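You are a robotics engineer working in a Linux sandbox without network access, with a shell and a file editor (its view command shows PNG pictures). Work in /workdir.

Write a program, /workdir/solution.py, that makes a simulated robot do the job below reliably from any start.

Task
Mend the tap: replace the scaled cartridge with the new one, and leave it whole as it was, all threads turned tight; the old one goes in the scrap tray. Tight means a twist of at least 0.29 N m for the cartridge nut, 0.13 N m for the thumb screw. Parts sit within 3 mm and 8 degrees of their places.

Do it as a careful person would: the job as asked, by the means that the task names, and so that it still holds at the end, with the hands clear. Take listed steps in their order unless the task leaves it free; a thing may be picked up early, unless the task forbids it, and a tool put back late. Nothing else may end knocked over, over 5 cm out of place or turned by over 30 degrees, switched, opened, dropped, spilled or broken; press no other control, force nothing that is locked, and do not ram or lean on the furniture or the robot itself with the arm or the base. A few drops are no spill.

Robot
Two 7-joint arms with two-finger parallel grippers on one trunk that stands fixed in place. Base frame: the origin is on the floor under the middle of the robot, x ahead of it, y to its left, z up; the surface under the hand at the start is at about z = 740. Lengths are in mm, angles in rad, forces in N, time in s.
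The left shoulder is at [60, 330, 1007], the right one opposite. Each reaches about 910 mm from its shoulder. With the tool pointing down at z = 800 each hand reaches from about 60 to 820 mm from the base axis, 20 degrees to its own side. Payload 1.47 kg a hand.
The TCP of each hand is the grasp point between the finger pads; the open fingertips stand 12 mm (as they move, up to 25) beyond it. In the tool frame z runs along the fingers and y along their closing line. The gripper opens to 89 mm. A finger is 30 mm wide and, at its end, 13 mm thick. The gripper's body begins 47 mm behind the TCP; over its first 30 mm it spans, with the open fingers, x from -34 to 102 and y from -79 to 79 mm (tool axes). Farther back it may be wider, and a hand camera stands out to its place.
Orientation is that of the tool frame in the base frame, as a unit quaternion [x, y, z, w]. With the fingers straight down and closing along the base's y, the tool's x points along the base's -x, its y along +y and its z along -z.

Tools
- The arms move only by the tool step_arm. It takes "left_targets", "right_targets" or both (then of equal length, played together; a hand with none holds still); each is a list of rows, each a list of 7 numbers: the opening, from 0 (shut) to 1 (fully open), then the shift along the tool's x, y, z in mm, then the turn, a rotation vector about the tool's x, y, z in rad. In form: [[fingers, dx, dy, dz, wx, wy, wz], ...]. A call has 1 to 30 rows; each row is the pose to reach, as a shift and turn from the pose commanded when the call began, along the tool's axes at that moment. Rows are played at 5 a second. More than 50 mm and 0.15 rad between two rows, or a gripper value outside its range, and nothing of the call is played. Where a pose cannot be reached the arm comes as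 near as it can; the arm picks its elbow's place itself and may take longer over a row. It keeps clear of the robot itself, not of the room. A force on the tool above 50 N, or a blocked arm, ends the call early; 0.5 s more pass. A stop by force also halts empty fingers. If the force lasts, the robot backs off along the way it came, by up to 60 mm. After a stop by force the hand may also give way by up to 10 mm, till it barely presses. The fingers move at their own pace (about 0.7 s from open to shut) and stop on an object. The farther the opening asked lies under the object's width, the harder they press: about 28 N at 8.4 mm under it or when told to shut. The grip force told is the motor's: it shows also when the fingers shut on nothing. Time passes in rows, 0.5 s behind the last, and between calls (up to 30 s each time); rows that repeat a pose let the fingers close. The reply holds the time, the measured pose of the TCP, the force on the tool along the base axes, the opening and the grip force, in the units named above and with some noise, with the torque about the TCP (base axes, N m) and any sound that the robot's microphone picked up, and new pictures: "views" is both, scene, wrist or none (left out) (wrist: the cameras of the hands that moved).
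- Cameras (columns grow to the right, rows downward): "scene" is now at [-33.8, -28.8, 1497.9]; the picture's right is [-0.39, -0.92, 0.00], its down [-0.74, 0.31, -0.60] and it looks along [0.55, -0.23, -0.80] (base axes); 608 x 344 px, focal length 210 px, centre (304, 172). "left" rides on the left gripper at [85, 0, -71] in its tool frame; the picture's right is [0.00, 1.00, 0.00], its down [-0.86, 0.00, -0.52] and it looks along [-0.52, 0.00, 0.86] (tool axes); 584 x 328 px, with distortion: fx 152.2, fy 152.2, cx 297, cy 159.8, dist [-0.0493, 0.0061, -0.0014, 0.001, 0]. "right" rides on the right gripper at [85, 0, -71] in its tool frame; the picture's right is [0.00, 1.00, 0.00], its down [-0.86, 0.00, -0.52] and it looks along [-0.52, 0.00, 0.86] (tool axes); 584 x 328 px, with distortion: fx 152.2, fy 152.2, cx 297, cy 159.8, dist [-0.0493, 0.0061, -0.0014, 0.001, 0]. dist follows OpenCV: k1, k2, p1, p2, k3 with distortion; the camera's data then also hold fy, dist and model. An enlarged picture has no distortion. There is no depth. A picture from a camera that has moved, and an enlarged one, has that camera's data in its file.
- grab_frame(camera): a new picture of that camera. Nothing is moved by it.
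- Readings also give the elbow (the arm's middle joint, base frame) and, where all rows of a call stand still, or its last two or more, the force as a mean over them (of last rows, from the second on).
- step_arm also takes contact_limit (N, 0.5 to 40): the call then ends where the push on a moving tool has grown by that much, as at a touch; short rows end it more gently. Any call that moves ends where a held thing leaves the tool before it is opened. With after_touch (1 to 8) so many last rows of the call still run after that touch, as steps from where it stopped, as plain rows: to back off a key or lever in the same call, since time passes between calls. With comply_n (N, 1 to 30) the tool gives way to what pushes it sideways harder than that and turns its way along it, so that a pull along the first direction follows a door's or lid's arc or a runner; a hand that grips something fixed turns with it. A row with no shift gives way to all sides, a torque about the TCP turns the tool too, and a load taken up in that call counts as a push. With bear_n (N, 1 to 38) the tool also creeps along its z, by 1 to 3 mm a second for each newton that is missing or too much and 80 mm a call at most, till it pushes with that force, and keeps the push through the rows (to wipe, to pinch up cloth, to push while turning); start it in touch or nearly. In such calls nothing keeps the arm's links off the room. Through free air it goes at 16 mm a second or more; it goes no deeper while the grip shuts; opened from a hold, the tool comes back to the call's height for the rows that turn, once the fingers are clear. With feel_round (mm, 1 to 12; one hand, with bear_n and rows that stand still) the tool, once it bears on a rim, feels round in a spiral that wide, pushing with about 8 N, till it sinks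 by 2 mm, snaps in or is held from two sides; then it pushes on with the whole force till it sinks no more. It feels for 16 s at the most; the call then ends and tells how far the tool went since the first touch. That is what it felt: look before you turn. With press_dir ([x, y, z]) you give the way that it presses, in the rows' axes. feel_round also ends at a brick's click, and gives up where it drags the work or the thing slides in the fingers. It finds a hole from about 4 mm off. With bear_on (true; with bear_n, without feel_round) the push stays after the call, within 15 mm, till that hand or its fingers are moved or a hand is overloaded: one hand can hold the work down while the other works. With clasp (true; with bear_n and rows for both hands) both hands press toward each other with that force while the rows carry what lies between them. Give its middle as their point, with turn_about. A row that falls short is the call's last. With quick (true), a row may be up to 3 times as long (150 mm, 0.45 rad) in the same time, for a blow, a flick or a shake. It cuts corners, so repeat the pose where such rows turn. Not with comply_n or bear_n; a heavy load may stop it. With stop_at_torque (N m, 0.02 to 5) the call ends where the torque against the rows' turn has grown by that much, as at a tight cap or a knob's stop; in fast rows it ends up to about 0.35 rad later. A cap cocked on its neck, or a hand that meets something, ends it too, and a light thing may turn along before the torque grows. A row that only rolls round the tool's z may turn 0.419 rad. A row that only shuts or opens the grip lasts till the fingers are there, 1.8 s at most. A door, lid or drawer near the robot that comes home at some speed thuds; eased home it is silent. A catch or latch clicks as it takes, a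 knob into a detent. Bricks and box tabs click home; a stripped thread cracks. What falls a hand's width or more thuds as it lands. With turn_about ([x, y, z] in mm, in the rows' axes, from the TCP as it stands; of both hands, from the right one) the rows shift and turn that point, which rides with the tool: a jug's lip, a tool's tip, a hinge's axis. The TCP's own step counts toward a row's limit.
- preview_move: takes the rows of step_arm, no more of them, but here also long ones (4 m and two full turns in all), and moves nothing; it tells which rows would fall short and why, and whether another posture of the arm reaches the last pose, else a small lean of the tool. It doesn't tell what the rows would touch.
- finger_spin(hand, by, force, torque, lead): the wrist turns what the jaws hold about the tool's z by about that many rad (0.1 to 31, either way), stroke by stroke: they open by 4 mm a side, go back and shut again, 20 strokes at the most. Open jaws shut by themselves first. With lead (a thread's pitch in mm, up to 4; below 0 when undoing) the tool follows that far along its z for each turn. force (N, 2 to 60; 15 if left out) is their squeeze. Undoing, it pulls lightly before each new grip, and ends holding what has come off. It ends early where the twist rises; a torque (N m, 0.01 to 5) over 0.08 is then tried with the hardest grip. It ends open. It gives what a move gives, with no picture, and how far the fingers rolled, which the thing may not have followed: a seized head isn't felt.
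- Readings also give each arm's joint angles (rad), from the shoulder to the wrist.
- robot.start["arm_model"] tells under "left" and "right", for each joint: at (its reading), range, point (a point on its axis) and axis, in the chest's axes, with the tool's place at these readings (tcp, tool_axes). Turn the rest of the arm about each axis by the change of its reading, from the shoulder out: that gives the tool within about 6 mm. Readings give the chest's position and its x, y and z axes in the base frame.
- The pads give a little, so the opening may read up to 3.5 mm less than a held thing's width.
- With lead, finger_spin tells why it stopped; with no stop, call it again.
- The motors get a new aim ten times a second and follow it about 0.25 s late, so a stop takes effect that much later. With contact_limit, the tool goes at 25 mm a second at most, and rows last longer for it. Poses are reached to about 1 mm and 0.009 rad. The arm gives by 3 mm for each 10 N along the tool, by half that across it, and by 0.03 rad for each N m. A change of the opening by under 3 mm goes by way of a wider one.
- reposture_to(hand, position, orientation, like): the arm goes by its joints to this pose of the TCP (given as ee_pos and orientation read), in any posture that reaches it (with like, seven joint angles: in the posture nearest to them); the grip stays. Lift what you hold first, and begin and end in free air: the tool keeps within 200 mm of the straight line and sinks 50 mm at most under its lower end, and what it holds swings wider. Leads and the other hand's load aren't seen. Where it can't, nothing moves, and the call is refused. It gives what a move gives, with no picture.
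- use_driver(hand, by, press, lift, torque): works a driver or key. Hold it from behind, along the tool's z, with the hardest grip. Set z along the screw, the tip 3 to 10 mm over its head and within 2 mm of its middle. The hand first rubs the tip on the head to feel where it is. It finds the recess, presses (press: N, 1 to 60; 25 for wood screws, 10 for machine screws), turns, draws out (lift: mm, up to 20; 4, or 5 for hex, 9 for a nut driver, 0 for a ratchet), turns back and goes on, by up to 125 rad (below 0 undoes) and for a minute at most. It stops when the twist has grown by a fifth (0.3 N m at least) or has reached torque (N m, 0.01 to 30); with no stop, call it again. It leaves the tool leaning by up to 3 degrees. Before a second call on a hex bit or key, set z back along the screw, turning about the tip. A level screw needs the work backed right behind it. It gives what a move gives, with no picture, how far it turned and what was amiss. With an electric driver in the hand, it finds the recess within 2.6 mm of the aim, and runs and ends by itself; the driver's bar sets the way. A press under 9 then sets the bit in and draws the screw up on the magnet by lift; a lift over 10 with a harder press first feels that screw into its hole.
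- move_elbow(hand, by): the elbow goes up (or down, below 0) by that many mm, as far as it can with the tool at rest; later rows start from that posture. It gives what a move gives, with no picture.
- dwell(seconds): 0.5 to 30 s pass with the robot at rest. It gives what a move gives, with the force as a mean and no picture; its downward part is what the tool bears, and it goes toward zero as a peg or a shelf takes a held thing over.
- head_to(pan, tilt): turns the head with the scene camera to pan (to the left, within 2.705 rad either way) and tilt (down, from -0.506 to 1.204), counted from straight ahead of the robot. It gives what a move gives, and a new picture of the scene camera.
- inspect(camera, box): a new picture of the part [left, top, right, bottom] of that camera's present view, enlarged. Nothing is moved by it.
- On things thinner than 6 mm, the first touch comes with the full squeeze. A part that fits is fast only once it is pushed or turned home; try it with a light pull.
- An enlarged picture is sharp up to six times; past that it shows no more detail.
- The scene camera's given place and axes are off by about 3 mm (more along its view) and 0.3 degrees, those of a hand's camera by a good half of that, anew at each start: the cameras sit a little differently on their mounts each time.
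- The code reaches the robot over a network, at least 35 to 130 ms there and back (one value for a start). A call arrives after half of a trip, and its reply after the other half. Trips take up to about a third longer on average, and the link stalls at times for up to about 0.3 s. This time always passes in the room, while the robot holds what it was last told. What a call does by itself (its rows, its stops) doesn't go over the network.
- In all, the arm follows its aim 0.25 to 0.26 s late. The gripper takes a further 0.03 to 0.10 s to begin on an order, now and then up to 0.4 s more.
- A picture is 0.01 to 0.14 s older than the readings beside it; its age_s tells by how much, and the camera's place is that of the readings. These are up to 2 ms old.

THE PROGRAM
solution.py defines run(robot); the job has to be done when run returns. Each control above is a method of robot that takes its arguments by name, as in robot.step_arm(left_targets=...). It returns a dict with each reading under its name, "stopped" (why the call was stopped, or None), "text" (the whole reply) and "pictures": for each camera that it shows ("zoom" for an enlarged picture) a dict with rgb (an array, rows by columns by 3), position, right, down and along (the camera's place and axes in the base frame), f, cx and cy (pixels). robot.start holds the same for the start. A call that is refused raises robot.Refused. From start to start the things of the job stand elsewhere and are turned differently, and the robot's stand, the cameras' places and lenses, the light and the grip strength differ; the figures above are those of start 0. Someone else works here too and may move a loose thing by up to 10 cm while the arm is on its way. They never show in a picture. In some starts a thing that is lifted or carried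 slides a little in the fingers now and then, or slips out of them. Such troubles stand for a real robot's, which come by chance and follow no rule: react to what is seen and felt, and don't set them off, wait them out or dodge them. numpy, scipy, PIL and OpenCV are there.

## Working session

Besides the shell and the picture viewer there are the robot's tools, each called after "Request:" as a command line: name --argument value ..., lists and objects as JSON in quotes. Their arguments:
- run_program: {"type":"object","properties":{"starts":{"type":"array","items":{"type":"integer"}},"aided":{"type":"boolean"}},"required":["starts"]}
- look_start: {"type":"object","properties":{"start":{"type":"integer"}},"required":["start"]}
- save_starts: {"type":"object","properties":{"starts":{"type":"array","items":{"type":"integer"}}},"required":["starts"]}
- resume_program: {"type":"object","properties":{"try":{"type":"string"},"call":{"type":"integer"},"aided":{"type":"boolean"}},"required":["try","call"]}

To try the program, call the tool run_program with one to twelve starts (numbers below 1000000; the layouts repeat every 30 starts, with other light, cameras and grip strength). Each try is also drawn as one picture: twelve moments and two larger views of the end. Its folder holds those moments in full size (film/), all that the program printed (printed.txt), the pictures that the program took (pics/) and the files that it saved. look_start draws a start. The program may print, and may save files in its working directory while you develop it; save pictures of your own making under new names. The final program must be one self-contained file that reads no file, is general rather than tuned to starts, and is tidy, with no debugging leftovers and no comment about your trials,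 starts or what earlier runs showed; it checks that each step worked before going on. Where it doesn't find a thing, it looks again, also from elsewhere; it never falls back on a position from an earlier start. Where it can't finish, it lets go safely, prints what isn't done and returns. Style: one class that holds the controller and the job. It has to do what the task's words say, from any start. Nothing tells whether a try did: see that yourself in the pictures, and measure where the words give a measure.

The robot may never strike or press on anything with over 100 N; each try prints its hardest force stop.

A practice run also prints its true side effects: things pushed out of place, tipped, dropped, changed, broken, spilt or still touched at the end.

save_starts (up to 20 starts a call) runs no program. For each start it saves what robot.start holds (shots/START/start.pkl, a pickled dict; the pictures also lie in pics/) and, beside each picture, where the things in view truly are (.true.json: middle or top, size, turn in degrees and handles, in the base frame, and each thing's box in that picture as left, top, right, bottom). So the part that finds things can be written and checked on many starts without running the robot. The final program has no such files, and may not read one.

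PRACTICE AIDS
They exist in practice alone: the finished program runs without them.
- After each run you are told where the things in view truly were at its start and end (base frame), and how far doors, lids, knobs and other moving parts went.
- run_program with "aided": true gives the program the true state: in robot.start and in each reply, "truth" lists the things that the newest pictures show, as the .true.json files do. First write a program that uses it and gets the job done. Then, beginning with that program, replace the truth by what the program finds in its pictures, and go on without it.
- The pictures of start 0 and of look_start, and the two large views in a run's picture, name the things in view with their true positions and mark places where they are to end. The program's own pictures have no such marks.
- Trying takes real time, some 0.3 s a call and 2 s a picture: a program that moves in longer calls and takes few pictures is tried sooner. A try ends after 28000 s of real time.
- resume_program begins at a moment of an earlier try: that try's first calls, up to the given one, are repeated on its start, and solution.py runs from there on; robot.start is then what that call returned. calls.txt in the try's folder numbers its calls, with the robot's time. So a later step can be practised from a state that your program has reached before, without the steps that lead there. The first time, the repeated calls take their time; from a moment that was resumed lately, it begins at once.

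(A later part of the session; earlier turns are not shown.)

Request:
run_program --starts '[61,62,63,64,65,66,67,68,69,70,71,72]' --aided true

```text
start 61: the program ran to its end; ended at 1511 s after 584 calls; force stops 0; side effects: none; picture: runs/030_start61/film.png
truly, at the start (base frame, mm): new cartridge middle [623.0, 206.0, 787.0], turned -179.0 degrees; tap lever middle [613.0, -50.0, 873.0], turned -90.0 degrees; cover dome middle [647.0, -50.0, 846.0], turned -90.0 degrees; thumb screw middle [647.0, -50.0, 881.0], turned -90.0 degrees; scrap top [671.0, -236.0, 744.0], turned -107.0 degrees; tap kit board middle [605.0, 182.0, 754.0], turned -60.0 degrees; mixer tap middle [612.0, -50.0, 790.0], turned -90.0 degrees
truly, at the end (base frame, mm): new cartridge middle [646.0, -50.0, 848.0], turned -88.0 degrees; tap lever middle [613.0, -54.0, 873.0], turned -83.0 degrees; cover dome middle [647.0, -49.0, 846.0], turned -126.0 degrees; thumb screw middle [647.0, -49.0, 881.0], turned -154.0 degrees; scaled cartridge middle [673.0, -241.0, 760.0], turned 34.0 degrees; scrap top [673.0, -242.0, 744.0], turned -107.0 degrees; clip pack middle [562.0, 540.0, 749.0], turned -86.0 degrees
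Trying to take off the lever: the lever slipped out of the fingers.
Trying to take off the lever: the lever was not found.
Trying to take off the lever: the fingers had no room at the lever.
Trying to take off the lever: the fingers had no room at the lever.
Trying to take off the lever: the fingers had no room at the lever.
Trying to take off the cartridge nut: the cartridge nut slipped out of the fingers.
Trying to put the old cartridge in the scrap tray: the old cartridge slipped out of the fingers.
Trying to fit the cover dome: the fingers had no room at the cover dome.
Trying to fit the cover dome: the cover dome slipped out of the fingers.
Trying to fit the lever: the fingers had no room at the lever.
Trying to fit the thumb screw: the thumb screw slipped out of the fingers.
The tap is mended.
t 1511 cpu 554 pics 180

start 62: the program ran to its end; ended at 1705 s after 747 calls; force stops 0; side effects: mt worn was dropped, not set down; picture: runs/030_start62/film.png
truly, at the start (base frame, mm): new cartridge middle [312.0, 196.0, 773.0], turned 42.0 degrees; tap lever middle [413.0, 50.0, 873.0], turned -90.0 degrees; cover dome middle [447.0, 50.0, 846.0], turned -90.0 degrees; thumb screw middle [447.0, 50.0, 881.0], turned -90.0 degrees; scrap top [462.0, -140.0, 744.0], turned -104.0 degrees; mixer tap middle [412.0, 50.0, 790.0], turned -90.0 degrees; scrap tray middle [462.0, -140.0, 755.0], turned -104.0 degrees; tap kit board middle [343.0, 322.0, 754.0], turned -102.0 degrees; tap leaflet middle [654.0, -3.0, 873.0], turned -85.0 degrees
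truly, at the end (base frame, mm): new cartridge middle [446.0, 50.0, 848.0], turned -91.0 degrees; tap lever middle [413.0, 51.0, 873.0], turned -91.0 degrees; cover dome middle [447.0, 51.0, 846.0], turned 107.0 degrees; thumb screw middle [447.0, 51.0, 881.0], turned -87.0 degrees; scaled cartridge middle [455.0, -145.0, 777.0], turned -75.0 degrees; scrap top [465.0, -148.0, 744.0], turned -104.0 degrees; tap kit board middle [343.0, 322.0, 754.0], turned -102.0 degrees; clip pack middle [362.0, 640.0, 749.0], turned -86.0 degrees; olive pack middle [472.0, 640.0, 749.0], turned -86.0 degrees
Trying to take off the thumb screw: the thumb screw slipped out of the fingers.
Trying to take off the thumb screw: the left arm does not reach.
Trying to take off the thumb screw: the fingers did not close on the thumb screw.
Trying to put the old cartridge in the scrap tray: the old cartridge slipped out of the fingers.
Trying to fit the new cartridge: the new cartridge slipped out of the fingers.
Trying to fit the cover dome: the cover dome slipped out of the fingers.
Trying to fit the lever: the lever slipped out of the fingers.
Trying to fit the lever: the fingers had no room at the lever.
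The tap is mended.
t 1705 cpu 529 pics 221

start 63: the program ran to its end; ended at 848 s after 468 calls; force stops 0; side effects: none; picture: runs/030_start63/film.png
truly, at the start (base frame, mm): new cartridge middle [602.0, 245.0, 787.0], turned 38.0 degrees; tap lever middle [563.0, 0.0, 873.0], turned -90.0 degrees; cover dome middle [597.0, 0.0, 846.0], turned -90.0 degrees; thumb screw middle [597.0, 0.0, 881.0], turned -90.0 degrees; scrap top [664.0, -163.0, 744.0], turned -97.0 degrees; mixer tap middle [562.0, 0.0, 790.0], turned -90.0 degrees; tap kit board middle [521.0, 268.0, 754.0], turned -112.0 degrees; scrap tray middle [664.0, -163.0, 755.0], turned -97.0 degrees
truly, at the end (base frame, mm): new cartridge middle [596.0, 1.0, 848.0], turned -90.0 degrees; tap lever middle [563.0, 1.0, 873.0], turned -90.0 degrees; cover dome middle [597.0, 1.0, 846.0], turned 166.0 degrees; thumb screw middle [597.0, 1.0, 881.0], turned -153.0 degrees; scaled cartridge middle [663.0, -173.0, 777.0], turned -93.0 degrees; scrap top [664.0, -163.0, 744.0], turned -97.0 degrees; clip pack middle [512.0, 590.0, 749.0], turned -86.0 degrees; tap kit board middle [521.0, 268.0, 754.0], turned -112.0 degrees
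truly, parts that move: brown site box right inner wall turns from 90 (shut) to 0 (open) degrees: 0 at the start, 0 to 0 on the way, 0 at the end
Trying to take off the thumb screw: the thumb screw slipped out of the fingers.
Trying to take off the thumb screw: the left arm does not reach.
Trying to take off the thumb screw: the left arm does not reach.
Trying to take off the cartridge nut: the cartridge nut slipped out of the fingers.
Trying to fit the new cartridge: the new cartridge slipped out of the fingers.
Trying to fit the cover dome: the cover dome slipped out of the fingers.
The tap is mended.
t 848 cpu 103 pics 97

start 64: the program ran to its end; ended at 828 s after 464 calls; force stops 0; side effects: mt lever was dropped, not set down; mt nut was dropped, not set down; picture: runs/030_start64/film.png
truly, at the start (base frame, mm): new cartridge middle [667.0, 213.0, 787.0], turned 147.0 degrees; tap lever middle [563.0, -100.0, 873.0], turned -90.0 degrees; cover dome middle [597.0, -100.0, 846.0], turned -90.0 degrees; thumb screw middle [597.0, -100.0, 881.0], turned -90.0 degrees; scrap top [635.0, -350.0, 744.0], turned -82.0 degrees; tap kit board middle [566.0, 185.0, 754.0], turned -111.0 degrees; mixer tap middle [562.0, -100.0, 790.0], turned -90.0 degrees
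truly, at the end (base frame, mm): new cartridge middle [667.0, 213.0, 787.0], turned 147.0 degrees; tap lever middle [460.0, 26.0, 747.0], turned 9.0 degrees; cartridge nut middle [141.0, -110.0, 57.0], turned 107.0 degrees; cover dome middle [448.0, -190.0, 758.0], turned -91.0 degrees; scaled cartridge middle [596.0, -100.0, 848.0], turned -90.0 degrees; scrap top [635.0, -350.0, 744.0], turned -82.0 degrees; clip pack middle [512.0, 490.0, 749.0], turned -86.0 degrees; brown site box right inner wall middle [504.0, 599.0, 741.0], turned to 0.0 degrees (shut 90.0, open 0.0); brown site box right front ear middle [423.0, 662.0, 741.0], turned to -0.0 degrees (shut 90.0, open 0.0); brown site box right wall top middle [504.0, 628.0, 741.0], turned to 0.0 degrees (shut 90.0, open 0.0)
truly, parts that move: brown site box right inner wall turns from 90 (shut) to 0 (open) degrees: 0 at the start, 0 to 0 on the way, 0 at the end; brown site box right front ear turns from 90 (shut) to 0 (open) degrees: -0 at the start, -0 to -0 on the way, -0 at the end; brown site box right wall top turns from 90 (shut) to 0 (open) degrees: 0 at the start, 0 to 0 on the way, 0 at the end
Trying to take off the lever: the lever slipped out of the fingers.
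Trying to take off the cartridge nut: the cartridge nut slipped out of the fingers.
Trying to take off the cartridge nut: the cartridge nut was not found.
Trying to take off the cartridge nut: the cartridge nut was not found.
Trying to take off the cartridge nut: the cartridge nut was not found.
Trying to take off the cartridge nut: the cartridge nut was not found.
Trying to take off the cartridge nut: the cartridge nut was not found.
Trying to take off the cartridge nut: the cartridge nut was not found.
Trying to take off the cartridge nut: the cartridge nut was not found.
Trying to take off the cartridge nut: the cartridge nut was not found.
Trying to take off the cartridge nut: the cartridge nut was not found.
Not done: take off the cartridge nut; put the old cartridge in the scrap tray; fit the new cartridge; fit the cartridge nut; fit the cover dome; fit the lever; fit the thumb screw.
t 828 cpu 211 pics 215

start 65: the program ran to its end; ended at 864 s after 445 calls; force stops 0; side effects: none; picture: runs/030_start65/film.png
truly, at the start (base frame, mm): new cartridge middle [384.0, 208.0, 787.0], turned -156.0 degrees; tap lever middle [413.0, -50.0, 873.0], turned -90.0 degrees; cover dome middle [447.0, -50.0, 846.0], turned -90.0 degrees; thumb screw middle [447.0, -50.0, 881.0], turned -90.0 degrees; scrap top [493.0, -294.0, 744.0], turned -73.0 degrees; scrap tray middle [493.0, -294.0, 755.0], turned -73.0 degrees; mixer tap middle [412.0, -50.0, 790.0], turned -90.0 degrees; tap leaflet middle [700.0, -87.0, 873.0], turned -89.0 degrees; tap kit board middle [414.0, 238.0, 754.0], turned -101.0 degrees
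truly, at the end (base frame, mm): new cartridge middle [446.0, -50.0, 848.0], turned -88.0 degrees; tap lever middle [414.0, -51.0, 873.0], turned -88.0 degrees; cover dome middle [447.0, -50.0, 846.0], turned -79.0 degrees; thumb screw middle [447.0, -50.0, 881.0], turned 159.0 degrees; scaled cartridge middle [483.0, -323.0, 777.0], turned -85.0 degrees; scrap top [483.0, -321.0, 744.0], turned -73.0 degrees; clip pack middle [362.0, 540.0, 749.0], turned -86.0 degrees; olive pack middle [472.0, 540.0, 749.0], turned -86.0 degrees; scrap tray middle [483.0, -321.0, 755.0], turned -73.0 degrees; tap kit board middle [414.0, 238.0, 754.0], turned -101.0 degrees; brown site box right inner wall middle [354.0, 649.0, 741.0], turned to 0.0 degrees (shut 90.0, open 0.0); brown site box right wall top middle [354.0, 678.0, 741.0], turned to 0.0 degrees (shut 90.0, open 0.0); brown site box right outer wall middle [354.0, 707.0, 741.0], turned to 0.0 degrees (shut 90.0, open 0.0)
truly, parts that move: brown site box right inner wall turns from 90 (shut) to 0 (open) degrees: 0 at the start, 0 to 0 on the way, 0 at the end; brown site box right wall top turns from 90 (shut) to 0 (open) degrees: 0 at the start, 0 to 0 on the way, 0 at the end; brown site box right outer wall turns from 90 (shut) to 0 (open) degrees: 0 at the start, 0 to 0 on the way, 0 at the end
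Trying to take off the lever: the lever slipped out of the fingers.
Trying to take off the cover dome: the cover dome slipped out of the fingers.
Trying to take off the cartridge nut: the cartridge nut slipped out of the fingers.
Trying to fit the thumb screw: the thumb screw slipped out of the fingers.
The tap is mended.
t 864 cpu 157 pics 99

start 66: the program ran to its end; ended at 1261 s after 647 calls; force stops 0; side effects: none; picture: runs/030_start66/film.png
truly, at the start (base frame, mm): new cartridge middle [505.0, 321.0, 787.0], turned -82.0 degrees; tap lever middle [563.0, 0.0, 873.0], turned -90.0 degrees; cover dome middle [597.0, 0.0, 846.0], turned -90.0 degrees; thumb screw middle [597.0, 0.0, 881.0], turned -90.0 degrees; scrap top [640.0, -239.0, 744.0], turned -105.0 degrees; mixer tap middle [562.0, 0.0, 790.0], turned -90.0 degrees; scrap tray middle [640.0, -239.0, 755.0], turned -105.0 degrees; tap kit board middle [501.0, 240.0, 754.0], turned -92.0 degrees
truly, at the end (base frame, mm): new cartridge middle [596.0, 0.0, 848.0], turned -89.0 degrees; tap lever middle [563.0, 0.0, 873.0], turned -90.0 degrees; cover dome middle [597.0, 1.0, 846.0], turned -47.0 degrees; thumb screw middle [597.0, 1.0, 881.0], turned 117.0 degrees; scaled cartridge middle [640.0, -242.0, 777.0], turned -98.0 degrees; scrap top [640.0, -239.0, 744.0], turned -105.0 degrees; clip pack middle [512.0, 590.0, 749.0], turned -86.0 degrees; tap kit board middle [501.0, 240.0, 754.0], turned -92.0 degrees
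truly, parts that move: brown site box right inner wall turns from 90 (shut) to 0 (open) degrees: 0 at the start, 0 to 0 on the way, 0 at the end; brown site box right wall top turns from 90 (shut) to 0 (open) degrees: 0 at the start, 0 to 0 on the way, 0 at the end; brown site box right outer wall turns from 90 (shut) to 0 (open) degrees: 0 at the start, 0 to 0 on the way, 0 at the end; brown site box right back ear turns from 90 (shut) to 0 (open) degrees: 0 at the start, 0 to 0 on the way, 0 at the end; brown site box right lid wing turns from 90 (shut) to 0 (open) degrees: 0 at the start, 0 to 0 on the way, 0 at the end; brown site box right front ear turns from 90 (shut) to 0 (open) degrees: -0 at the start, -0 to -0 on the way, -0 at the end; brown site box back wall turns from 90 (shut) to 0 (open) degrees: -0 at the start, -0 to -0 on the way, -0 at the end
Trying to take off the thumb screw: the thumb screw slipped out of the fingers.
Trying to take off the lever: the lever slipped out of the fingers.
Trying to fit the new cartridge: the new cartridge slipped out of the fingers.
Trying to fit the new cartridge: the fingers did not close on the new cartridge.
Trying to fit the new cartridge: the left arm does not reach.
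Trying to fit the cartridge nut: the cartridge nut was not found.
Trying to fit the cartridge nut: the cartridge nut slipped out of the fingers.
Trying to fit the cover dome: the cover dome slipped out of the fingers.
Trying to fit the thumb screw: the thumb screw slipped out of the fingers.
The tap is mended.
t 1260 cpu 221 pics 193

start 67: the program ran to its end; ended at 1386 s after 756 calls; force stops 0; side effects: none; picture: runs/030_start67/film.png
truly, at the start (base frame, mm): new cartridge middle [514.0, 343.0, 773.0], turned -147.0 degrees; tap lever middle [463.0, -50.0, 873.0], turned -90.0 degrees; cover dome middle [497.0, -50.0, 846.0], turned -90.0 degrees; thumb screw middle [497.0, -50.0, 881.0], turned -90.0 degrees; scrap top [505.0, -248.0, 744.0], turned -115.0 degrees; tap kit board middle [444.0, 173.0, 754.0], turned -82.0 degrees; mixer tap middle [462.0, -50.0, 790.0], turned -90.0 degrees; scrap tray middle [505.0, -248.0, 755.0], turned -115.0 degrees
truly, at the end (base frame, mm): new cartridge middle [496.0, -50.0, 848.0], turned -88.0 degrees; tap lever middle [357.0, -181.0, 747.0], turned -95.0 degrees; cartridge nut middle [497.0, -50.0, 843.0], turned -105.0 degrees; cover dome middle [337.0, 129.0, 765.0], turned -152.0 degrees; thumb screw middle [418.0, 96.0, 769.0], turned 20.0 degrees; scaled cartridge middle [509.0, -232.0, 761.0], turned 78.0 degrees; scrap top [505.0, -248.0, 744.0], turned -115.0 degrees; clip pack middle [412.0, 540.0, 749.0], turned -86.0 degrees; olive pack middle [522.0, 540.0, 749.0], turned -86.0 degrees; brown site box right inner wall middle [404.0, 649.0, 741.0], turned to 0.0 degrees (shut 90.0, open 0.0); scrap tray middle [505.0, -248.0, 755.0], turned -115.0 degrees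; brown site box right wall top middle [404.0, 678.0, 741.0], turned to 0.0 degrees (shut 90.0, open 0.0)
truly, parts that move: brown site box right inner wall turns from 90 (shut) to 0 (open) degrees: 0 at the start, 0 to 0 on the way, 0 at the end; brown site box right wall top turns from 90 (shut) to 0 (open) degrees: 0 at the start, 0 to 0 on the way, 0 at the end; brown site box right back ear turns from 90 (shut) to 0 (open) degrees: 0 at the start, 0 to 0 on the way, 0 at the end; brown site box right outer wall turns from 90 (shut) to 0 (open) degrees: 0 at the start, 0 to 0 on the way, 0 at the end; brown site box right lid wing turns from 90 (shut) to 0 (open) degrees: 0 at the start, 0 to 0 on the way, 0 at the end; brown site box right front ear turns from 90 (shut) to 0 (open) degrees: -0 at the start, -0 to -0 on the way, -0 at the end
Trying to take off the lever: the lever slipped out of the fingers.
Trying to take off the cover dome: the cover dome slipped out of the fingers.
Trying to take off the cartridge nut: the cartridge nut slipped out of the fingers.
Trying to put the old cartridge in the scrap tray: the old cartridge slipped out of the fingers.
Trying to put the old cartridge in the scrap tray: the old cartridge slipped out of the fingers.
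Trying to fit the new cartridge: the new cartridge slipped out of the fingers.
Trying to fit the cover dome: the cover dome slipped out of the fingers.
Trying to fit the cover dome: the cover dome was not found.
Trying to fit the cover dome: the cover dome was not found.
Trying to fit the cover dome: the cover dome was not found.
Trying to fit the cover dome: the cover dome was not found.
Trying to fit the cover dome: the cover dome was not found.
Trying to fit the cover dome: the cover dome was not found.
Trying to fit the cover dome: the cover dome was not found.
Trying to fit the cover dome: the cover dome was not found.
Trying to fit the cover dome: the cover dome was not found.
Not done: fit the cover dome; fit the lever; fit the thumb screw.
t 1386 cpu 320 pics 338

start 68: the program ran to its end; ended at 807 s after 406 calls; force stops 0; side effects: mt cartridge was dropped, not set down; mt lever was dropped, not set down; mt nut was dropped, not set down; picture: runs/030_start68/film.png
truly, at the start (base frame, mm): new cartridge middle [515.0, 375.0, 773.0], turned 94.0 degrees; tap lever middle [413.0, 0.0, 873.0], turned -90.0 degrees; cover dome middle [447.0, 0.0, 846.0], turned -90.0 degrees; thumb screw middle [447.0, 0.0, 881.0], turned -90.0 degrees; scrap top [474.0, -159.0, 744.0], turned -94.0 degrees; mixer tap middle [412.0, 0.0, 790.0], turned -90.0 degrees; tap kit board middle [377.0, 265.0, 754.0], turned -103.0 degrees; scrap tray middle [474.0, -159.0, 755.0], turned -94.0 degrees
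truly, at the end (base frame, mm): new cartridge middle [446.0, 0.0, 848.0], turned -90.0 degrees; tap lever middle [413.0, 0.0, 873.0], turned -90.0 degrees; cover dome middle [447.0, 0.0, 846.0], turned 89.0 degrees; thumb screw middle [447.0, 0.0, 881.0], turned -46.0 degrees; scaled cartridge middle [471.0, -161.0, 777.0], turned -79.0 degrees; scrap top [474.0, -159.0, 744.0], turned -94.0 degrees; clip pack middle [362.0, 590.0, 749.0], turned -86.0 degrees; tap kit board middle [377.0, 265.0, 754.0], turned -103.0 degrees; olive pack middle [472.0, 590.0, 749.0], turned -86.0 degrees; brown site box right inner wall middle [354.0, 699.0, 741.0], turned to 0.0 degrees (shut 90.0, open 0.0)
truly, parts that move: brown site box right inner wall turns from 90 (shut) to 0 (open) degrees: 0 at the start, 0 to 0 on the way, 0 at the end; brown site box right wall top turns from 90 (shut) to 0 (open) degrees: 0 at the start, 0 to 0 on the way, 0 at the end; brown site box right back ear turns from 90 (shut) to 0 (open) degrees: 0 at the start, 0 to 0 on the way, 0 at the end; brown site box right lid wing turns from 90 (shut) to 0 (open) degrees: 0 at the start, 0 to 0 on the way, 0 at the end; brown site box right outer wall turns from 90 (shut) to 0 (open) degrees: 0 at the start, 0 to 0 on the way, 0 at the end
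Trying to take off the lever: the lever slipped out of the fingers.
Trying to take off the cartridge nut: the cartridge nut slipped out of the fingers.
Trying to put the old cartridge in the scrap tray: the old cartridge slipped out of the fingers.
Trying to fit the new cartridge: the new cartridge slipped out of the fingers.
The tap is mended.
t 807 cpu 132 pics 93

start 69: the program ran to its end; ended at 938 s after 509 calls; force stops 0; side effects: none; picture: runs/030_start69/film.png
truly, at the start (base frame, mm): new cartridge middle [388.0, 299.0, 787.0], turned -10.0 degrees; tap lever middle [463.0, 0.0, 873.0], turned -90.0 degrees; cover dome middle [497.0, 0.0, 846.0], turned -90.0 degrees; thumb screw middle [497.0, 0.0, 881.0], turned -90.0 degrees; scrap top [566.0, -233.0, 744.0], turned -58.0 degrees; mixer tap middle [462.0, 0.0, 790.0], turned -90.0 degrees; scrap tray middle [566.0, -233.0, 755.0], turned -58.0 degrees; tap kit board middle [444.0, 282.0, 754.0], turned -66.0 degrees
truly, at the end (base frame, mm): new cartridge middle [495.0, 4.0, 848.0], turned -79.0 degrees; tap lever middle [463.0, -2.0, 873.0], turned -79.0 degrees; cover dome middle [497.0, 4.0, 846.0], turned 105.0 degrees; thumb screw middle [497.0, 4.0, 881.0], turned 1.0 degrees; scaled cartridge middle [567.0, -235.0, 777.0], turned -82.0 degrees; scrap top [567.0, -234.0, 744.0], turned -58.0 degrees; clip pack middle [412.0, 590.0, 749.0], turned -86.0 degrees; tap kit board middle [443.0, 283.0, 754.0], turned -66.0 degrees; olive pack middle [522.0, 590.0, 749.0], turned -86.0 degrees; brown site box right inner wall middle [404.0, 699.0, 741.0], turned to 0.0 degrees (shut 90.0, open 0.0)
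truly, parts that move: brown site box right inner wall turns from 90 (shut) to 0 (open) degrees: 0 at the start, 0 to 0 on the way, 0 at the end; brown site box right wall top turns from 90 (shut) to 0 (open) degrees: 0 at the start, 0 to 0 on the way, 0 at the end
Trying to take off the lever: the lever slipped out of the fingers.
Trying to take off the cover dome: the cover dome slipped out of the fingers.
Trying to take off the cartridge nut: the cartridge nut slipped out of the fingers.
Trying to put the old cartridge in the scrap tray: the old cartridge slipped out of the fingers.
Trying to fit the new cartridge: the new cartridge slipped out of the fingers.
Trying to fit the thumb screw: the thumb screw slipped out of the fingers.
The tap is mended.
t 938 cpu 140 pics 117

start 70: the program ran to its end; ended at 2102 s after 675 calls; force stops 0; side effects: none; picture: runs/030_start70/film.png
truly, at the start (base frame, mm): new cartridge middle [606.0, 207.0, 787.0], turned 167.0 degrees; tap lever middle [513.0, 0.0, 873.0], turned -90.0 degrees; cover dome middle [547.0, 0.0, 846.0], turned -90.0 degrees; thumb screw middle [547.0, 0.0, 881.0], turned -90.0 degrees; scrap top [560.0, -175.0, 744.0], turned -70.0 degrees; scrap tray middle [560.0, -175.0, 755.0], turned -70.0 degrees; mixer tap middle [512.0, 0.0, 790.0], turned -90.0 degrees; tap kit board middle [519.0, 250.0, 754.0], turned -77.0 degrees
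truly, at the end (base frame, mm): new cartridge middle [606.0, 207.0, 787.0], turned 167.0 degrees; tap lever middle [179.0, 8.0, 54.0], turned -2.0 degrees; cover dome middle [547.0, 0.0, 846.0], turned -90.0 degrees; thumb screw middle [497.0, 171.0, 769.0], turned -8.0 degrees; scaled cartridge middle [546.0, 0.0, 848.0], turned -90.0 degrees; scrap top [560.0, -175.0, 744.0], turned -70.0 degrees; tap leaflet middle [833.0, -50.0, 873.0], turned -90.0 degrees; mixer tap middle [512.0, 0.0, 790.0], turned -90.0 degrees; tap kit board middle [519.0, 250.0, 754.0], turned -77.0 degrees; scrap tray middle [560.0, -175.0, 755.0], turned -70.0 degrees
Trying to take off the thumb screw: the thumb screw slipped out of the fingers.
Trying to take off the lever: the lever slipped out of the fingers.
Trying to take off the lever: the fingers had no room at the lever.
Trying to take off the lever: the fingers had no room at the lever.
Trying to take off the lever: the fingers had no room at the lever.
Trying to take off the lever: the fingers had no room at the lever.
Trying to take off the lever: the fingers had no room at the lever.
Trying to take off the lever: the lever was not found.
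Trying to take off the lever: the fingers had no room at the lever.
d = self.call("step_arm", **{f"{self.hand}_targets": self.rows(batch)}, views="none", **guards)["stopped"]
              ~~~~~~~~~^^^^^^^^^^^^^^^^^^^^^^^^^^^^^^^^^^^^^^^^^^^^^^^^^^^^^^^^^^^^^^^^^^^^^^^^^^^^^^^^^^
  File "solution.py", line 1771, in call
    if self.state['t']>G.limit: raise SystemError('too long')
                                ^^^^^^^^^^^^^^^^^^^^^^^^^^^^^
SystemError: too long

t 2102 cpu 1124 pics 355

start 71: the program ran to its end; ended at 832 s after 489 calls; force stops 0; side effects: none; picture: runs/030_start71/film.png
truly, at the start (base frame, mm): new cartridge middle [399.0, 387.0, 773.0], turned -96.0 degrees; tap lever middle [463.0, 0.0, 873.0], turned -90.0 degrees; cover dome middle [497.0, 0.0, 846.0], turned -90.0 degrees; thumb screw middle [497.0, 0.0, 881.0], turned -90.0 degrees; scrap top [506.0, -224.0, 744.0], turned -99.0 degrees; mixer tap middle [462.0, 0.0, 790.0], turned -90.0 degrees; scrap tray middle [506.0, -224.0, 755.0], turned -99.0 degrees; tap kit board middle [450.0, 260.0, 754.0], turned -60.0 degrees
truly, at the end (base frame, mm): new cartridge middle [399.0, 387.0, 773.0], turned -96.0 degrees; tap lever middle [358.0, -135.0, 747.0], turned -92.0 degrees; cartridge nut middle [497.0, 0.0, 843.0], turned -90.0 degrees; cover dome middle [333.0, 139.0, 765.0], turned 149.0 degrees; thumb screw middle [452.0, 179.0, 769.0], turned -28.0 degrees; scaled cartridge middle [496.0, 0.0, 848.0], turned -90.0 degrees; scrap top [506.0, -224.0, 744.0], turned -99.0 degrees; clip pack middle [412.0, 590.0, 749.0], turned -86.0 degrees; tap kit board middle [450.0, 260.0, 754.0], turned -60.0 degrees; olive pack middle [522.0, 590.0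, 749.0], turned -86.0 degrees; brown site box right inner wall middle [404.0, 699.0, 741.0], turned to 0.0 degrees (shut 90.0, open 0.0); scrap tray middle [506.0, -224.0, 755.0], turned -99.0 degrees
truly, parts that move: brown site box right inner wall turns from 90 (shut) to 0 (open) degrees: 0 at the start, 0 to 0 on the way, 0 at the end; brown site box right wall top turns from 90 (shut) to 0 (open) degrees: 0 at the start, 0 to 0 on the way, 0 at the end; brown site box right outer wall turns from 90 (shut) to 0 (open) degrees: 0 at the start, 0 to 0 on the way, 0 at the end; brown site box right front ear turns from 90 (shut) to 0 (open) degrees: -0 at the start, -0 to -0 on the way, -0 at the end; brown site box right back ear turns from 90 (shut) to 0 (open) degrees: 0 at the start, 0 to 0 on the way, 0 at the end; brown site box right lid wing turns from 90 (shut) to 0 (open) degrees: 0 at the start, 0 to 0 on the way, 0 at the end
Trying to take off the cover dome: the cover dome slipped out of the fingers.
Trying to take off the cover dome: the cover dome was not found.
Trying to take off the cover dome: the cover dome was not found.
Trying to take off the cover dome: the cover dome was not found.
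Trying to take off the cover dome: the cover dome was not found.
Trying to take off the cover dome: the cover dome was not found.
Trying to take off the cover dome: the cover dome was not found.
Trying to take off the cover dome: the cover dome was not found.
Trying to take off the cover dome: the cover dome was not found.
Trying to take off the cover dome: the cover dome was not found.
Not done: take off the cover dome; take off the cartridge nut; put the old cartridge in the scrap tray; fit the new cartridge; fit the cartridge nut; fit the cover dome; fit the lever; fit the thumb screw.
t 832 cpu 209 pics 262

start 72: the program ran to its end; ended at 715 s after 396 calls; force stops 0; side effects: none; picture: runs/030_start72/film.png
truly, at the start (base frame, mm): new cartridge middle [482.0, 131.0, 787.0], turned -168.0 degrees; tap lever middle [563.0, -50.0, 873.0], turned -90.0 degrees; cover dome middle [597.0, -50.0, 846.0], turned -90.0 degrees; thumb screw middle [597.0, -50.0, 881.0], turned -90.0 degrees; scrap top [618.0, -214.0, 744.0], turned -83.0 degrees; tap kit board middle [491.0, 169.0, 754.0], turned -87.0 degrees; mixer tap middle [562.0, -50.0, 790.0], turned -90.0 degrees
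truly, at the end (base frame, mm): new cartridge middle [596.0, -50.0, 848.0], turned -90.0 degrees; tap lever middle [563.0, -49.0, 873.0], turned -91.0 degrees; cover dome middle [597.0, -50.0, 846.0], turned 1.0 degrees; thumb screw middle [597.0, -50.0, 881.0], turned -149.0 degrees; scaled cartridge middle [618.0, -212.0, 777.0], turned -96.0 degrees; scrap top [618.0, -214.0, 744.0], turned -83.0 degrees; clip pack middle [512.0, 540.0, 749.0], turned -86.0 degrees
truly, parts that move: brown site box right inner wall turns from 90 (shut) to 0 (open) degrees: 0 at the start, 0 to 0 on the way, 0 at the end
Trying to take off the thumb screw: the thumb screw slipped out of the fingers.
Trying to take off the cover dome: the cover dome slipped out of the fingers.
Trying to fit the new cartridge: the new cartridge slipped out of the fingers.
Trying to fit the cartridge nut: the cartridge nut slipped out of the fingers.
The tap is mended.
t 715 cpu 86 pics 87
```

```bash
cd /workdir; cat dev/lg.sh; cat dev/off.py; cat dev/lab.py; grep -n "DROP" runs/030_start*/log.txt | cut -c1-200
```

```text
#!/bin/bash
# lg.sh run from to [grep -v pattern]
awk -v a=$2 -v b=$3 '$1>=a && $1<=b' /workdir/runs/$1/log.txt | sed -e 's/the force on the tool changed by as much as was asked.*/TOUCH/' -e "s/{'contact_limit': \([0-9.]*\)}/cl\1/" -e 's/stopped in row \([0-9]*\) ([a-z]* hand):/r\1/' -e 's/ tilt / t/' -e 's/ age 0//' -e 's/  */ /g' -e 's/\[ /[/g' -e "s/left hand out of reach, approached as far as the arm can/OOR/" | grep -v "${4:-^$}" | cut -c1-${W:-190}
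exec(open('/workdir/dev/lab.py').read())
exec(open('/workdir/src/40_job.py').read())
import pickle
def job_at(run,n):
    s=int(run.split('start')[1])%30
    R=SimpleNamespace(start=pickle.load(open(f'/workdir/shots/{s}/start.pkl','rb')))
    job=TapMender(R); d=json.load(open(f'/workdir/runs/{run}/v{n:03d}.json')); job.hand=d['hand']
    job.poses={k:(np.array(p),np.array(r)) for k,(p,r) in d['poses'].items()}; job.table=job.poses['body'][0][2]
    job.held=d['held']; job.grasp=d['grasp'] and tuple(np.array(x) for x in d['grasp']); job.mounts[job.hand]=np.array(d['mount'])
    job.state[job.hand+'_ee_pos']=d['tcp']; job.state[job.hand+'_orientation']=d['quat']; job.state[job.hand+'_width']=d['width']
    job.aims[job.hand]=job.stance_for(job.tool())
    return job
def view(run,n): return load(f'/workdir/runs/{run}/v{n:03d}')
def fits(run): return [json.loads(l) for l in open(f'/workdir/runs/{run}/fits.jsonl')]
def P(f): return np.array(f['p']),np.array(f['R'])
import json,glob,os,sys
for f in sorted(glob.glob('/workdir/src/[1-3]*.py')): exec(open(f).read())
def load(path,mount=np.zeros(6)):
    path=path[:-4] if path.endswith('.png') else path
    d=json.load(open(path+'.json')); d['rgb']=cv2.imread(path+'.png')[:,:,::-1].copy()
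    T=(np.array(d['tcp']),Rotation.from_quat(d['quat']).as_matrix())
    mount=np.array(d['mount']) if 'mount' in d else np.r_[local(T,d['position'])+mount[:3],mount[3:]]
    import re,pickle
    m=re.search(r'start(\d+)',path); f=m and f'/workdir/shots/{m[1]}/start.pkl'
    bal=np.array(d['balance']) if 'balance' in d else balance_of(pickle.load(open(f,'rb'))['pictures'][d['hand']]) if m and os.path.exists(f) and not os.environ.get('NOBAL') else np.ones(3)
    v=make_view(d,T,d['width'],mount,bal)
    v.truth={t['name']:t for t in d.get('truth') or []}; v.path=path; return v
def draw(v,things,sc=2,crop=None,rot=True):
    im=cv2.resize(v.picture['rgb'][:,:,::-1],None,fx=sc,fy=sc,interpolation=cv2.INTER_CUBIC); allp=[]
    for i,(s,p) in enumerate(things):
        pts,n=contour(v,s,p,things[:i]+things[i+1:]); px=(project(v,place(p,pts))+0.5)*sc-0.5; allp+=list(px)
        for q in px: cv2.circle(im,(int(q[0]*16),int(q[1]*16)),10,(255,0,255),-1,cv2.LINE_AA,4)
    if crop and allp:
        c=np.mean(allp,0).astype(int); x0=int(np.clip(c[0]-crop[0]//2,0,max(0,im.shape[1]-crop[0]))); y0=int(np.clip(c[1]-crop[1]//2,0,max(0,im.shape[0]-crop[1]))); im=im[y0:y0+crop[1],x0:x0+crop[0]]
    return im[::-1,::-1].copy() if rot else im
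def sheet(ims,cols,out='/workdir/pics/a.png',labels=None):
    H=max(i.shape[0] for i in ims);W=max(i.shape[1] for i in ims); rows=-(-len(ims)//cols); M=np.zeros((H*rows,W*cols,3),np.uint8)
    for k,i in enumerate(ims):
        i=i.copy()
        if labels: cv2.putText(i,str(labels[k]),(3,14),0,0.45,(0,255,255),1)
        M[k//cols*H:k//cols*H+i.shape[0],k%cols*W:k%cols*W+i.shape[1]]=i
    cv2.imwrite(out,M)
np.set_printoptions(precision=2,suppress=True,linewidth=170)
runs/030_start61/log.txt:155: 180   DROP lever from [586.7 -14.7 904.7] to [575.0, 35.0, 756.0] tilt 90 tap [646.9 -50.  739.8]
runs/030_start61/log.txt:480: 967    DROP nut from [466.9 -50.7 761.6] to [469.0, -51.0, 751.0] tilt 0 tap [646.9 -50.  739.8]
runs/030_start61/log.txt:775:1293   DROP dome from [647.3 -50.6 893.6] to [647.0, -50.0, 846.0] tilt 0 tap [646.9 -50.  739.8]
runs/030_start61/log.txt:887:1394   DROP screw from [609.  102.1 776.8] to [608.0, 102.0, 769.0] tilt 0 tap [646.9 -50.  739.8]
runs/030_start62/log.txt:124: 162    DROP screw from [386.9 131.2 909.1] to [257.0, 78.0, 752.0] tilt 180 tap [447.   50.2 740.2]
runs/030_start62/log.txt:560: 621     DROP old from [ 466.3 -149.6  813.7] to [464.0, -152.0, 777.0] tilt 0 tap [447.   50.2 740.2]
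runs/030_start62/log.txt:649: 705   DROP new from [309.7 195.  860.2] to [204.0, 110.0, 757.0] tilt 90 tap [447.   50.2 740.2]
runs/030_start62/log.txt:851: 920   DROP dome from [282.2 108.7 840. ] to [279.0, 112.0, 758.0] tilt 0 tap [447.   50.2 740.2]
runs/030_start62/log.txt:926: 999   DROP lever from [403.  -10.9 903.9] to [327.0, -47.0, 748.0] tilt 179 tap [447.   50.2 740.2]
runs/030_start63/log.txt:119: 152    DROP screw from [457.4 216.1 785.8] to [432.0, 192.0, 766.0] tilt 180 tap [596.7   0.5 740.8]
runs/030_start63/log.txt:423: 446   DROP nut from [585.5  -4.6 904.3] to [600.0, 0.0, 855.0] tilt 15 tap [596.7   0.5 740.8]
runs/030_start63/log.txt:533: 537   DROP new from [602.3 246.6 769.5] to [604.0, 247.0, 787.0] tilt 0 tap [596.7   0.5 740.8]
runs/030_start63/log.txt:674: 694   DROP dome from [596.3   0.2 868.9] to [598.0, -5.0, 863.0] tilt 19 tap [596.7   0.5 740.8]
runs/030_start64/log.txt:156: 178   DROP lever from [461.5   5.2 865. ] to [420.0, 13.0, 747.0] tilt 6 tap [596.9 -99.8 740.8]
runs/030_start64/log.txt:321: 406   DROP nut from [417.3 -84.5 893.3] to [141.0, -110.0, 57.0] tilt 180 tap [596.9 -99.8 740.8]
runs/030_start65/log.txt:299: 391   DROP dome from [393.4  -7.8 904.3] to [437.0, -44.0, 863.0] tilt 31 tap [447.1 -49.9 740.9]
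runs/030_start65/log.txt:386: 492    DROP nut from [ 282.1 -110.4  763.1] to [282.0, -99.0, 751.0] tilt 0 tap [447.1 -49.9 740.9]
runs/030_start65/log.txt:656: 752   DROP screw from [363.6 174.7 777.7] to [363.0, 175.0, 769.0] tilt 0 tap [447.1 -49.9 740.9]
runs/030_start66/log.txt:119: 149    DROP screw from [572.   31.1 906.1] to [597.0, 0.0, 885.0] tilt 0 tap [596.9   0.2 739.8]
runs/030_start66/log.txt:203: 213   DROP lever from [ 536.5 -149.2  789.7] to [493.0, -153.0, 747.0] tilt 6 tap [596.9   0.2 739.8]
runs/030_start66/log.txt:402: 465   DROP new from [597.4  -0.2 851.2] to [598.0, -5.0, 867.0] tilt 15 tap [596.9   0.2 739.8]
runs/030_start66/log.txt:665: 769   DROP nut from [394.   21.9 903.4] to [418.0, -22.0, 751.0] tilt 0 tap [596.9   0.2 739.8]
runs/030_start66/log.txt:788: 928   DROP dome from [430.3 -73.5 777.1] to [419.0, -79.0, 758.0] tilt 0 tap [596.9   0.2 739.8]
runs/030_start67/log.txt:161: 182    DROP lever from [ 392.4 -184.4  785.2] to [357.0, -181.0, 747.0] tilt 6 tap [497.2 -49.8 740.4]
runs/030_start67/log.txt:212: 260   DROP dome from [497.6 -48.  890.7] to [497.0, -50.0, 847.0] tilt 0 tap [497.2 -49.8 740.4]
runs/030_start67/log.txt:295: 358   DROP nut from [332.9 -93.4 891.3] to [333.0, -91.0, 751.0] tilt 0 tap [497.2 -49.8 740.4]
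runs/030_start67/log.txt:388: 453     DROP old from [ 502.3 -118.2  863.9] to [489.0, -34.0, 859.0] tilt 65 tap [497.2 -49.8 740.4]
runs/030_start67/log.txt:467: 532   DROP new from [516.1 343.4 754.7] to [517.0, 339.0, 773.0] tilt 0 tap [497.2 -49.8 740.4]
runs/030_start68/log.txt:171: 194   DROP lever from [ 342.1 -134.8  904.5] to [342.0, -130.0, 747.0] tilt 6 tap [446.7   0.1 740.3]
runs/030_start68/log.txt:290: 364   DROP nut from [265.7 -28.9 906. ] to [267.0, -29.0, 751.0] tilt 0 tap [446.7   0.1 740.3]
runs/030_start68/log.txt:344: 426     DROP old from [ 475.7 -160.6  799.3] to [475.0, -162.0, 777.0] tilt 0 tap [446.7   0.1 740.3]
runs/030_start68/log.txt:436: 521   DROP new from [451.1  19.3 866.3] to [454.0, 53.0, 790.0] tilt 0 tap [446.7   0.1 740.3]
runs/030_start69/log.txt:168: 183   DROP lever from [ 462.4 -107.3  902.4] to [453.0, -191.0, 747.0] tilt 6 tap [497.1   0.3 739.8]
runs/030_start69/log.txt:222: 272   DROP dome from [346.1 -89.  890.8] to [344.0, -94.0, 758.0] tilt 0 tap [497.1   0.3 739.8]
runs/030_start69/log.txt:295: 367   DROP nut from [497.3  -0.1 904.4] to [497.0, 0.0, 847.0] tilt 0 tap [497.1   0.3 739.8]
runs/030_start69/log.txt:371: 436     DROP old from [506.8 -35.5 863.6] to [496.0, 4.0, 848.0] tilt 0 tap [497.1   0.3 739.8]
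runs/030_start69/log.txt:459: 523   DROP new from [422.5 207.6 863.3] to [509.0, 172.0, 757.0] tilt 90 tap [497.    4.  739.8]
runs/030_start69/log.txt:729: 788   DROP screw from [438.5 202.4 888. ] to [451.0, 182.0, 765.0] tilt 90 tap [497.    4.  739.8]
runs/030_start70/log.txt:172: 203   DROP lever from [397.1 -89.9 863.7] to [398.0, -116.0, 748.0] tilt 179 tap [546.7   0.1 740.4]
runs/030_start71/log.txt:191: 200   DROP dome from [411.5  50.2 906.6] to [451.0, 104.0, 758.0] tilt 180 tap [496.7   0.2 740.4]
runs/030_start72/log.txt:120: 152    DROP screw from [458.7  96.5 792.3] to [457.0, 95.0, 769.0] tilt 0 tap [597.  -49.9 739.9]
runs/030_start72/log.txt:210: 233    DROP dome from [ 432.1 -109.4  784.6] to [432.0, -110.0, 758.0] tilt 0 tap [597.  -49.9 739.9]
runs/030_start72/log.txt:364: 404   DROP new from [596.9 -49.1 864.9] to [590.0, -39.0, 874.0] tilt 4 tap [597.  -49.9 739.9]
runs/030_start72/log.txt:428: 457   DROP nut from [434.5  -4.3 788. ] to [433.0, -6.0, 751.0] tilt 0 tap [597.  -49.9 739.9]
```

```bash
cd /workdir; W=200 dev/lg.sh 030_start71 198 420 ' \. ' | head -70
```

```text
 200 DROP dome from [411.5 50.2 906.6] to [451.0, 104.0, 758.0] t180 tap [496.7 0.2 740.4]
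 200 ! park RuntimeError('the cover dome slipped out of the fingers')
 200 ! set_aside RuntimeError('the cover dome slipped out of the fingers')
 200 > make_safe l
 203 > set_aside l dome
 203 > locate l dome
 203 > watch_tap l
 207 spot body [v31] 5 [([496.9 0.3 740.4] ln0.00 x-3.14 z0.81) 0.70] 0.1s
 207 spot body [v31] 5 [([498.7 0. 740.4] ln0.00 x-3.10 z-0.72) 0.39] 0.1s
 207 spot body [v31] 5 [([500.4 -0.4 740.4] ln0.00 x3.08 z-0.51) 0.32] 0.1s
 207 spot body [v31] 5 [([502.4 -3.3 740.4] ln0.00 x2.94 z-0.57) 0.24] 0.1s
 207 > examine l dome ([496.7 0.2 833.4] ln0.00 x-3.14 z-0.70)
 211 spot dome [v32] 1 [([485.1 3.9 833.4] ln0.00 x-3.14 z0.59) 0.11] ERR[34.1 -100.1 93.4] t0/180 dyaw -158 0.3s
 211 spot dome [v32] 134 [([485.1 -14.7 855.1] ln1.05 x-0.00 z-0.00) 0.40] ERR[49.8 -118.7 106. ] t60/180 dyaw 20 1.0s
 215 any dome [v33 v32] [([503.5 -19.9 886.1] ln2.31 x0.24 z-3.01) 0.30] ERR[39.3 -125.7 116. ] t132/180 dyaw 34 3.9s
 215 < examine [([503.5 -19.9 886.1] ln2.31 x0.24 z-3.01) 0.30] ERR[39.3 -125.7 116. ] t132/180 dyaw 34
 223 spot dome [v35] 67 [([451.3 101.5 776. ] ln3.12 x-3.14 z1.75) 0.28] ERR[0.3 -2.1 0. ] t178/180 dyaw -158 0.7s
 223 spot dome [v36] 67 [([364.4 21.5 765.5] ln1.57 x1.57 z-1.57) 0.01] ERR[-86.6 -100.5 7.4] t90/180 dyaw 110 0.6s
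 223 spot dome [v37] 67 [([444.9 108.2 752.2] ln0.48 x-0.61 z-0.58) 0.31] ERR[0.9 -0.4 10.2] t27/180 dyaw -13 0.6s
 223 spot dome [v38] 134 [([465.1 100.4 762.4] ln1.07 x1.90 z1.90) 0.22] ERR[8.9 11.3 13.1] t61/180 dyaw 129 0.9s
 223 spot dome [v39] 67 [([500. -98.6 766.2] ln1.61 x-1.59 z1.55) 0.10] ERR[49.3 -184.7 7.4] t92/180 dyaw -70 0.6s
 223 > examine l dome ([444.9 108.2 752.2] ln0.48 x-0.61 z-0.58)
 230 spot dome [v40] 1 [([448. 109.8 752.3] ln0.48 x-0.61 z-0.58) 0.27] ERR[4. 1.2 10.3] t27/180 dyaw -13 0.2s
 230 spot dome [v40] 67 [([451.2 104. 775.9] ln3.12 x3.14 z0.26) 0.54] ERR[0.7 0.2 -0.1] t178/180 dyaw -159 0.6s
 233 any dome [v41 v40] [([451.1 104.1 775.6] ln3.12 x-2.98 z0.77) 0.52] ERR[0.4 0.3 -0.4] t178/180 dyaw -149 3.9s
 233 < examine [([451.1 104.1 775.6] ln3.12 x-2.98 z0.77) 0.52] ERR[0.4 0.3 -0.4] t178/180 dyaw -149
 233 < locate ([451.1 104.1 775.6] ln3.12 x-2.98 z0.77) ERR[0.4 0.3 -0.4] t178/180 dyaw -149
 233 > pick_up l dome ([451.1 104.1 775.6] ln3.12 x-2.98 z0.77)
 247 > lift l
 248 > park l
 254 > is_bare l
 254 < is_bare True 
 254 > set_down l [331.7 135.2 740.4] 1.03 1.57
 256 > in_hand l
 256 spot dome [v43] 1 [([340. 149.7 787.1] ln1.57 x-0.54 z-2.11) 0.48] ERR[-0.3 0.3 0.2] t89/91 dyaw -92 0.1s
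 256 spot dome [v43] 9 [([339.9 149. 774. ] ln1.42 x-0.57 z-2.11) 0.59] ERR[-0.3 -0.3 -10.4] t81/91 dyaw -93 0.3s
 256 < in_hand 0.59 ([-16.5 -0.2 10.1] ln0.76 x-1.68 z0.01)ERR[-0.3 -0.3 -10.4] t81/91 dyaw -93
 259 > let_go l
 262 > locate l dome
 262 > examine l dome ([340.8 150.5 765.6] ln1.58 x-0.54 z-2.11)
 266 spot dome [v44] 1 [([341.6 154.1 765.5] ln1.57 x-0.54 z-2.11) 0.24] ERR[-0.7 -0.3 0.5] t89/90 dyaw -90 0.2s
 266 spot dome [v44] 67 [([329. 138.8 752.4] ln0.50 x0.63 z0.64) 0.23] ERR[3. 5. 3.2] t28/90 dyaw -22 0.6s
 269 any dome [v45 v44] [([341.7 153.9 765.5] ln1.57 x2.63 z-2.12) 0.23] ERR[-0.7 -0.4 0.6] t89/90 dyaw 91 3.4s
 269 < examine [([341.7 153.9 765.5] ln1.57 x2.63 z-2.12) 0.23] ERR[-0.7 -0.4 0.6] t89/90 dyaw 91
 269 > watch_tap l
 269 > unwind l
 282 spot body [v46] 5 [([496.6 0.1 740.4] ln0.00 x-3.14 z0.86) 0.69] 0.1s
 282 spot body [v46] 5 [([496.1 0.5 740.4] ln0.00 x-3.12 z0.08) 0.59] 0.1s
 282 spot body [v46] 5 [([499.4 -4.1 740.4] ln0.00 x3.08 z-0.37) 0.35] 0.1s
 282 spot body [v46] 5 [([496.6 0.1 740.4] ln0.00 x3.13 z0.03) 0.56] 0.1s
 282 > examine l dome ([496.7 0.2 833.4] ln0.00 x-3.14 z-0.70)
 286 spot dome [v47] 1 [([495.6 0.2 833.4] ln0.00 x-3.14 z2.19) 0.11] ERR[162.6 -138.8 86.4] t0/90 dyaw 121 0.2s
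 286 spot dome [v47] 134 [([485.9 -15.3 855.3] ln1.06 x0.01 z0.01) 0.41] ERR[168.6 -154.1 99.1] t60/90 dyaw -58 1.0s
 290 any dome [v48 v47] [([485. -20.1 857.4] ln0.91 x0.06 z0.36) 0.24] ERR[165.3 -154. 103.4] t52/90 dyaw -55 3.7s
 290 < examine [([485. -20.1 857.4] ln0.91 x0.06 z0.36) 0.24] ERR[165.3 -154. 103.4] t52/90 dyaw -55
 297 spot dome [v50] 67 [([367.3 120.9 762.1] ln1.05 x2.81 z2.80) 0.15] ERR[19.6 -12.9 6.1] t60/90 dyaw 101 0.6s
 297 spot dome [v51] 67 [([342.9 149.8 752.4] ln0.49 x-1.88 z-1.87) 0.16] ERR[7.4 2.7 3.2] t28/90 dyaw -166 0.6s
 297 spot dome [v52] 67 [([391.7 -15. 778.9] ln2.30 x-0.01 z3.12) 0.01] ERR[45.3 -153.7 1.8] t132/90 dyaw -59 0.6s
 297 spot dome [v53] 67 [([499.6 -98.4 766.5] ln1.63 x-1.57 z1.57) 0.12] ERR[166.6 -219.5 0.4] t93/90 dyaw -148 0.6s
 297 spot dome [v54] 67 [([370.3 128.2 761.6] ln1.02 x2.57 z2.59) 0.20] ERR[24.2 -2.9 6.1] t58/90 dyaw 88 0.6s
 305 spot dome [v56] 67 [([331. 125.6 752.4] ln0.49 x1.27 z1.28) 0.15] ERR[0.5 -5.3 3.2] t28/90 dyaw 13 0.6s
 305 spot dome [v57] 67 [([339.6 153.5 752.3] ln0.49 x-1.94 z-2.03) 0.19] ERR[2.9 6.9 3.2] t28/90 dyaw -170 0.5s
 305 spot dome [v58] 134 [([460.9 -96. 766.2] ln1.62 x-1.57 z1.57) 0.12] ERR[127.9 -217. 0.4] t92/90 dyaw -148 0.8s
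 305 spot dome [v59] 67 [([752.4 261.8 740.4] ln0.00 x0.00 z0.00) 0.00] ERR[419.4 122.8 -6.6] t0/90 dyaw -58 0.4s
 305 spot dome [v60] 67 [([692.4 96.7 740.4] ln0.00 x0.00 z0.00) 0.00] ERR[359.4 -42.3 -6.6] t0/90 dyaw -58 0.4s
 312 spot dome [v62] 67 [([343. 149.5 752.5] ln0.51 x-2.55 z-2.60) 0.18] ERR[2.4 5.9 3.2] t29/90 dyaw 155 0.6s
 312 spot dome [v63] 67 [([357.9 123.2 761.9] ln1.04 x2.53 z2.53) 0.14] ERR[12.2 -6.9 6.1] t59/90 dyaw 85 0.5s
 318 spot dome [v65] 67 [([474.7 -101.3 762. ] ln1.04 x1.57 z1.57) 0.06] ERR[141.7 -224.8 6.1] t59/90 dyaw 30 0.6s
 318 spot dome [v66] 67 [([506.4 -99. 762.1] ln1.05 x1.58 z1.59) 0.10] ERR[173.1 -222.4 6.1] t60/90 dyaw 31 0.6s
 318 ! locate RuntimeError('the cover dome was not found')
```

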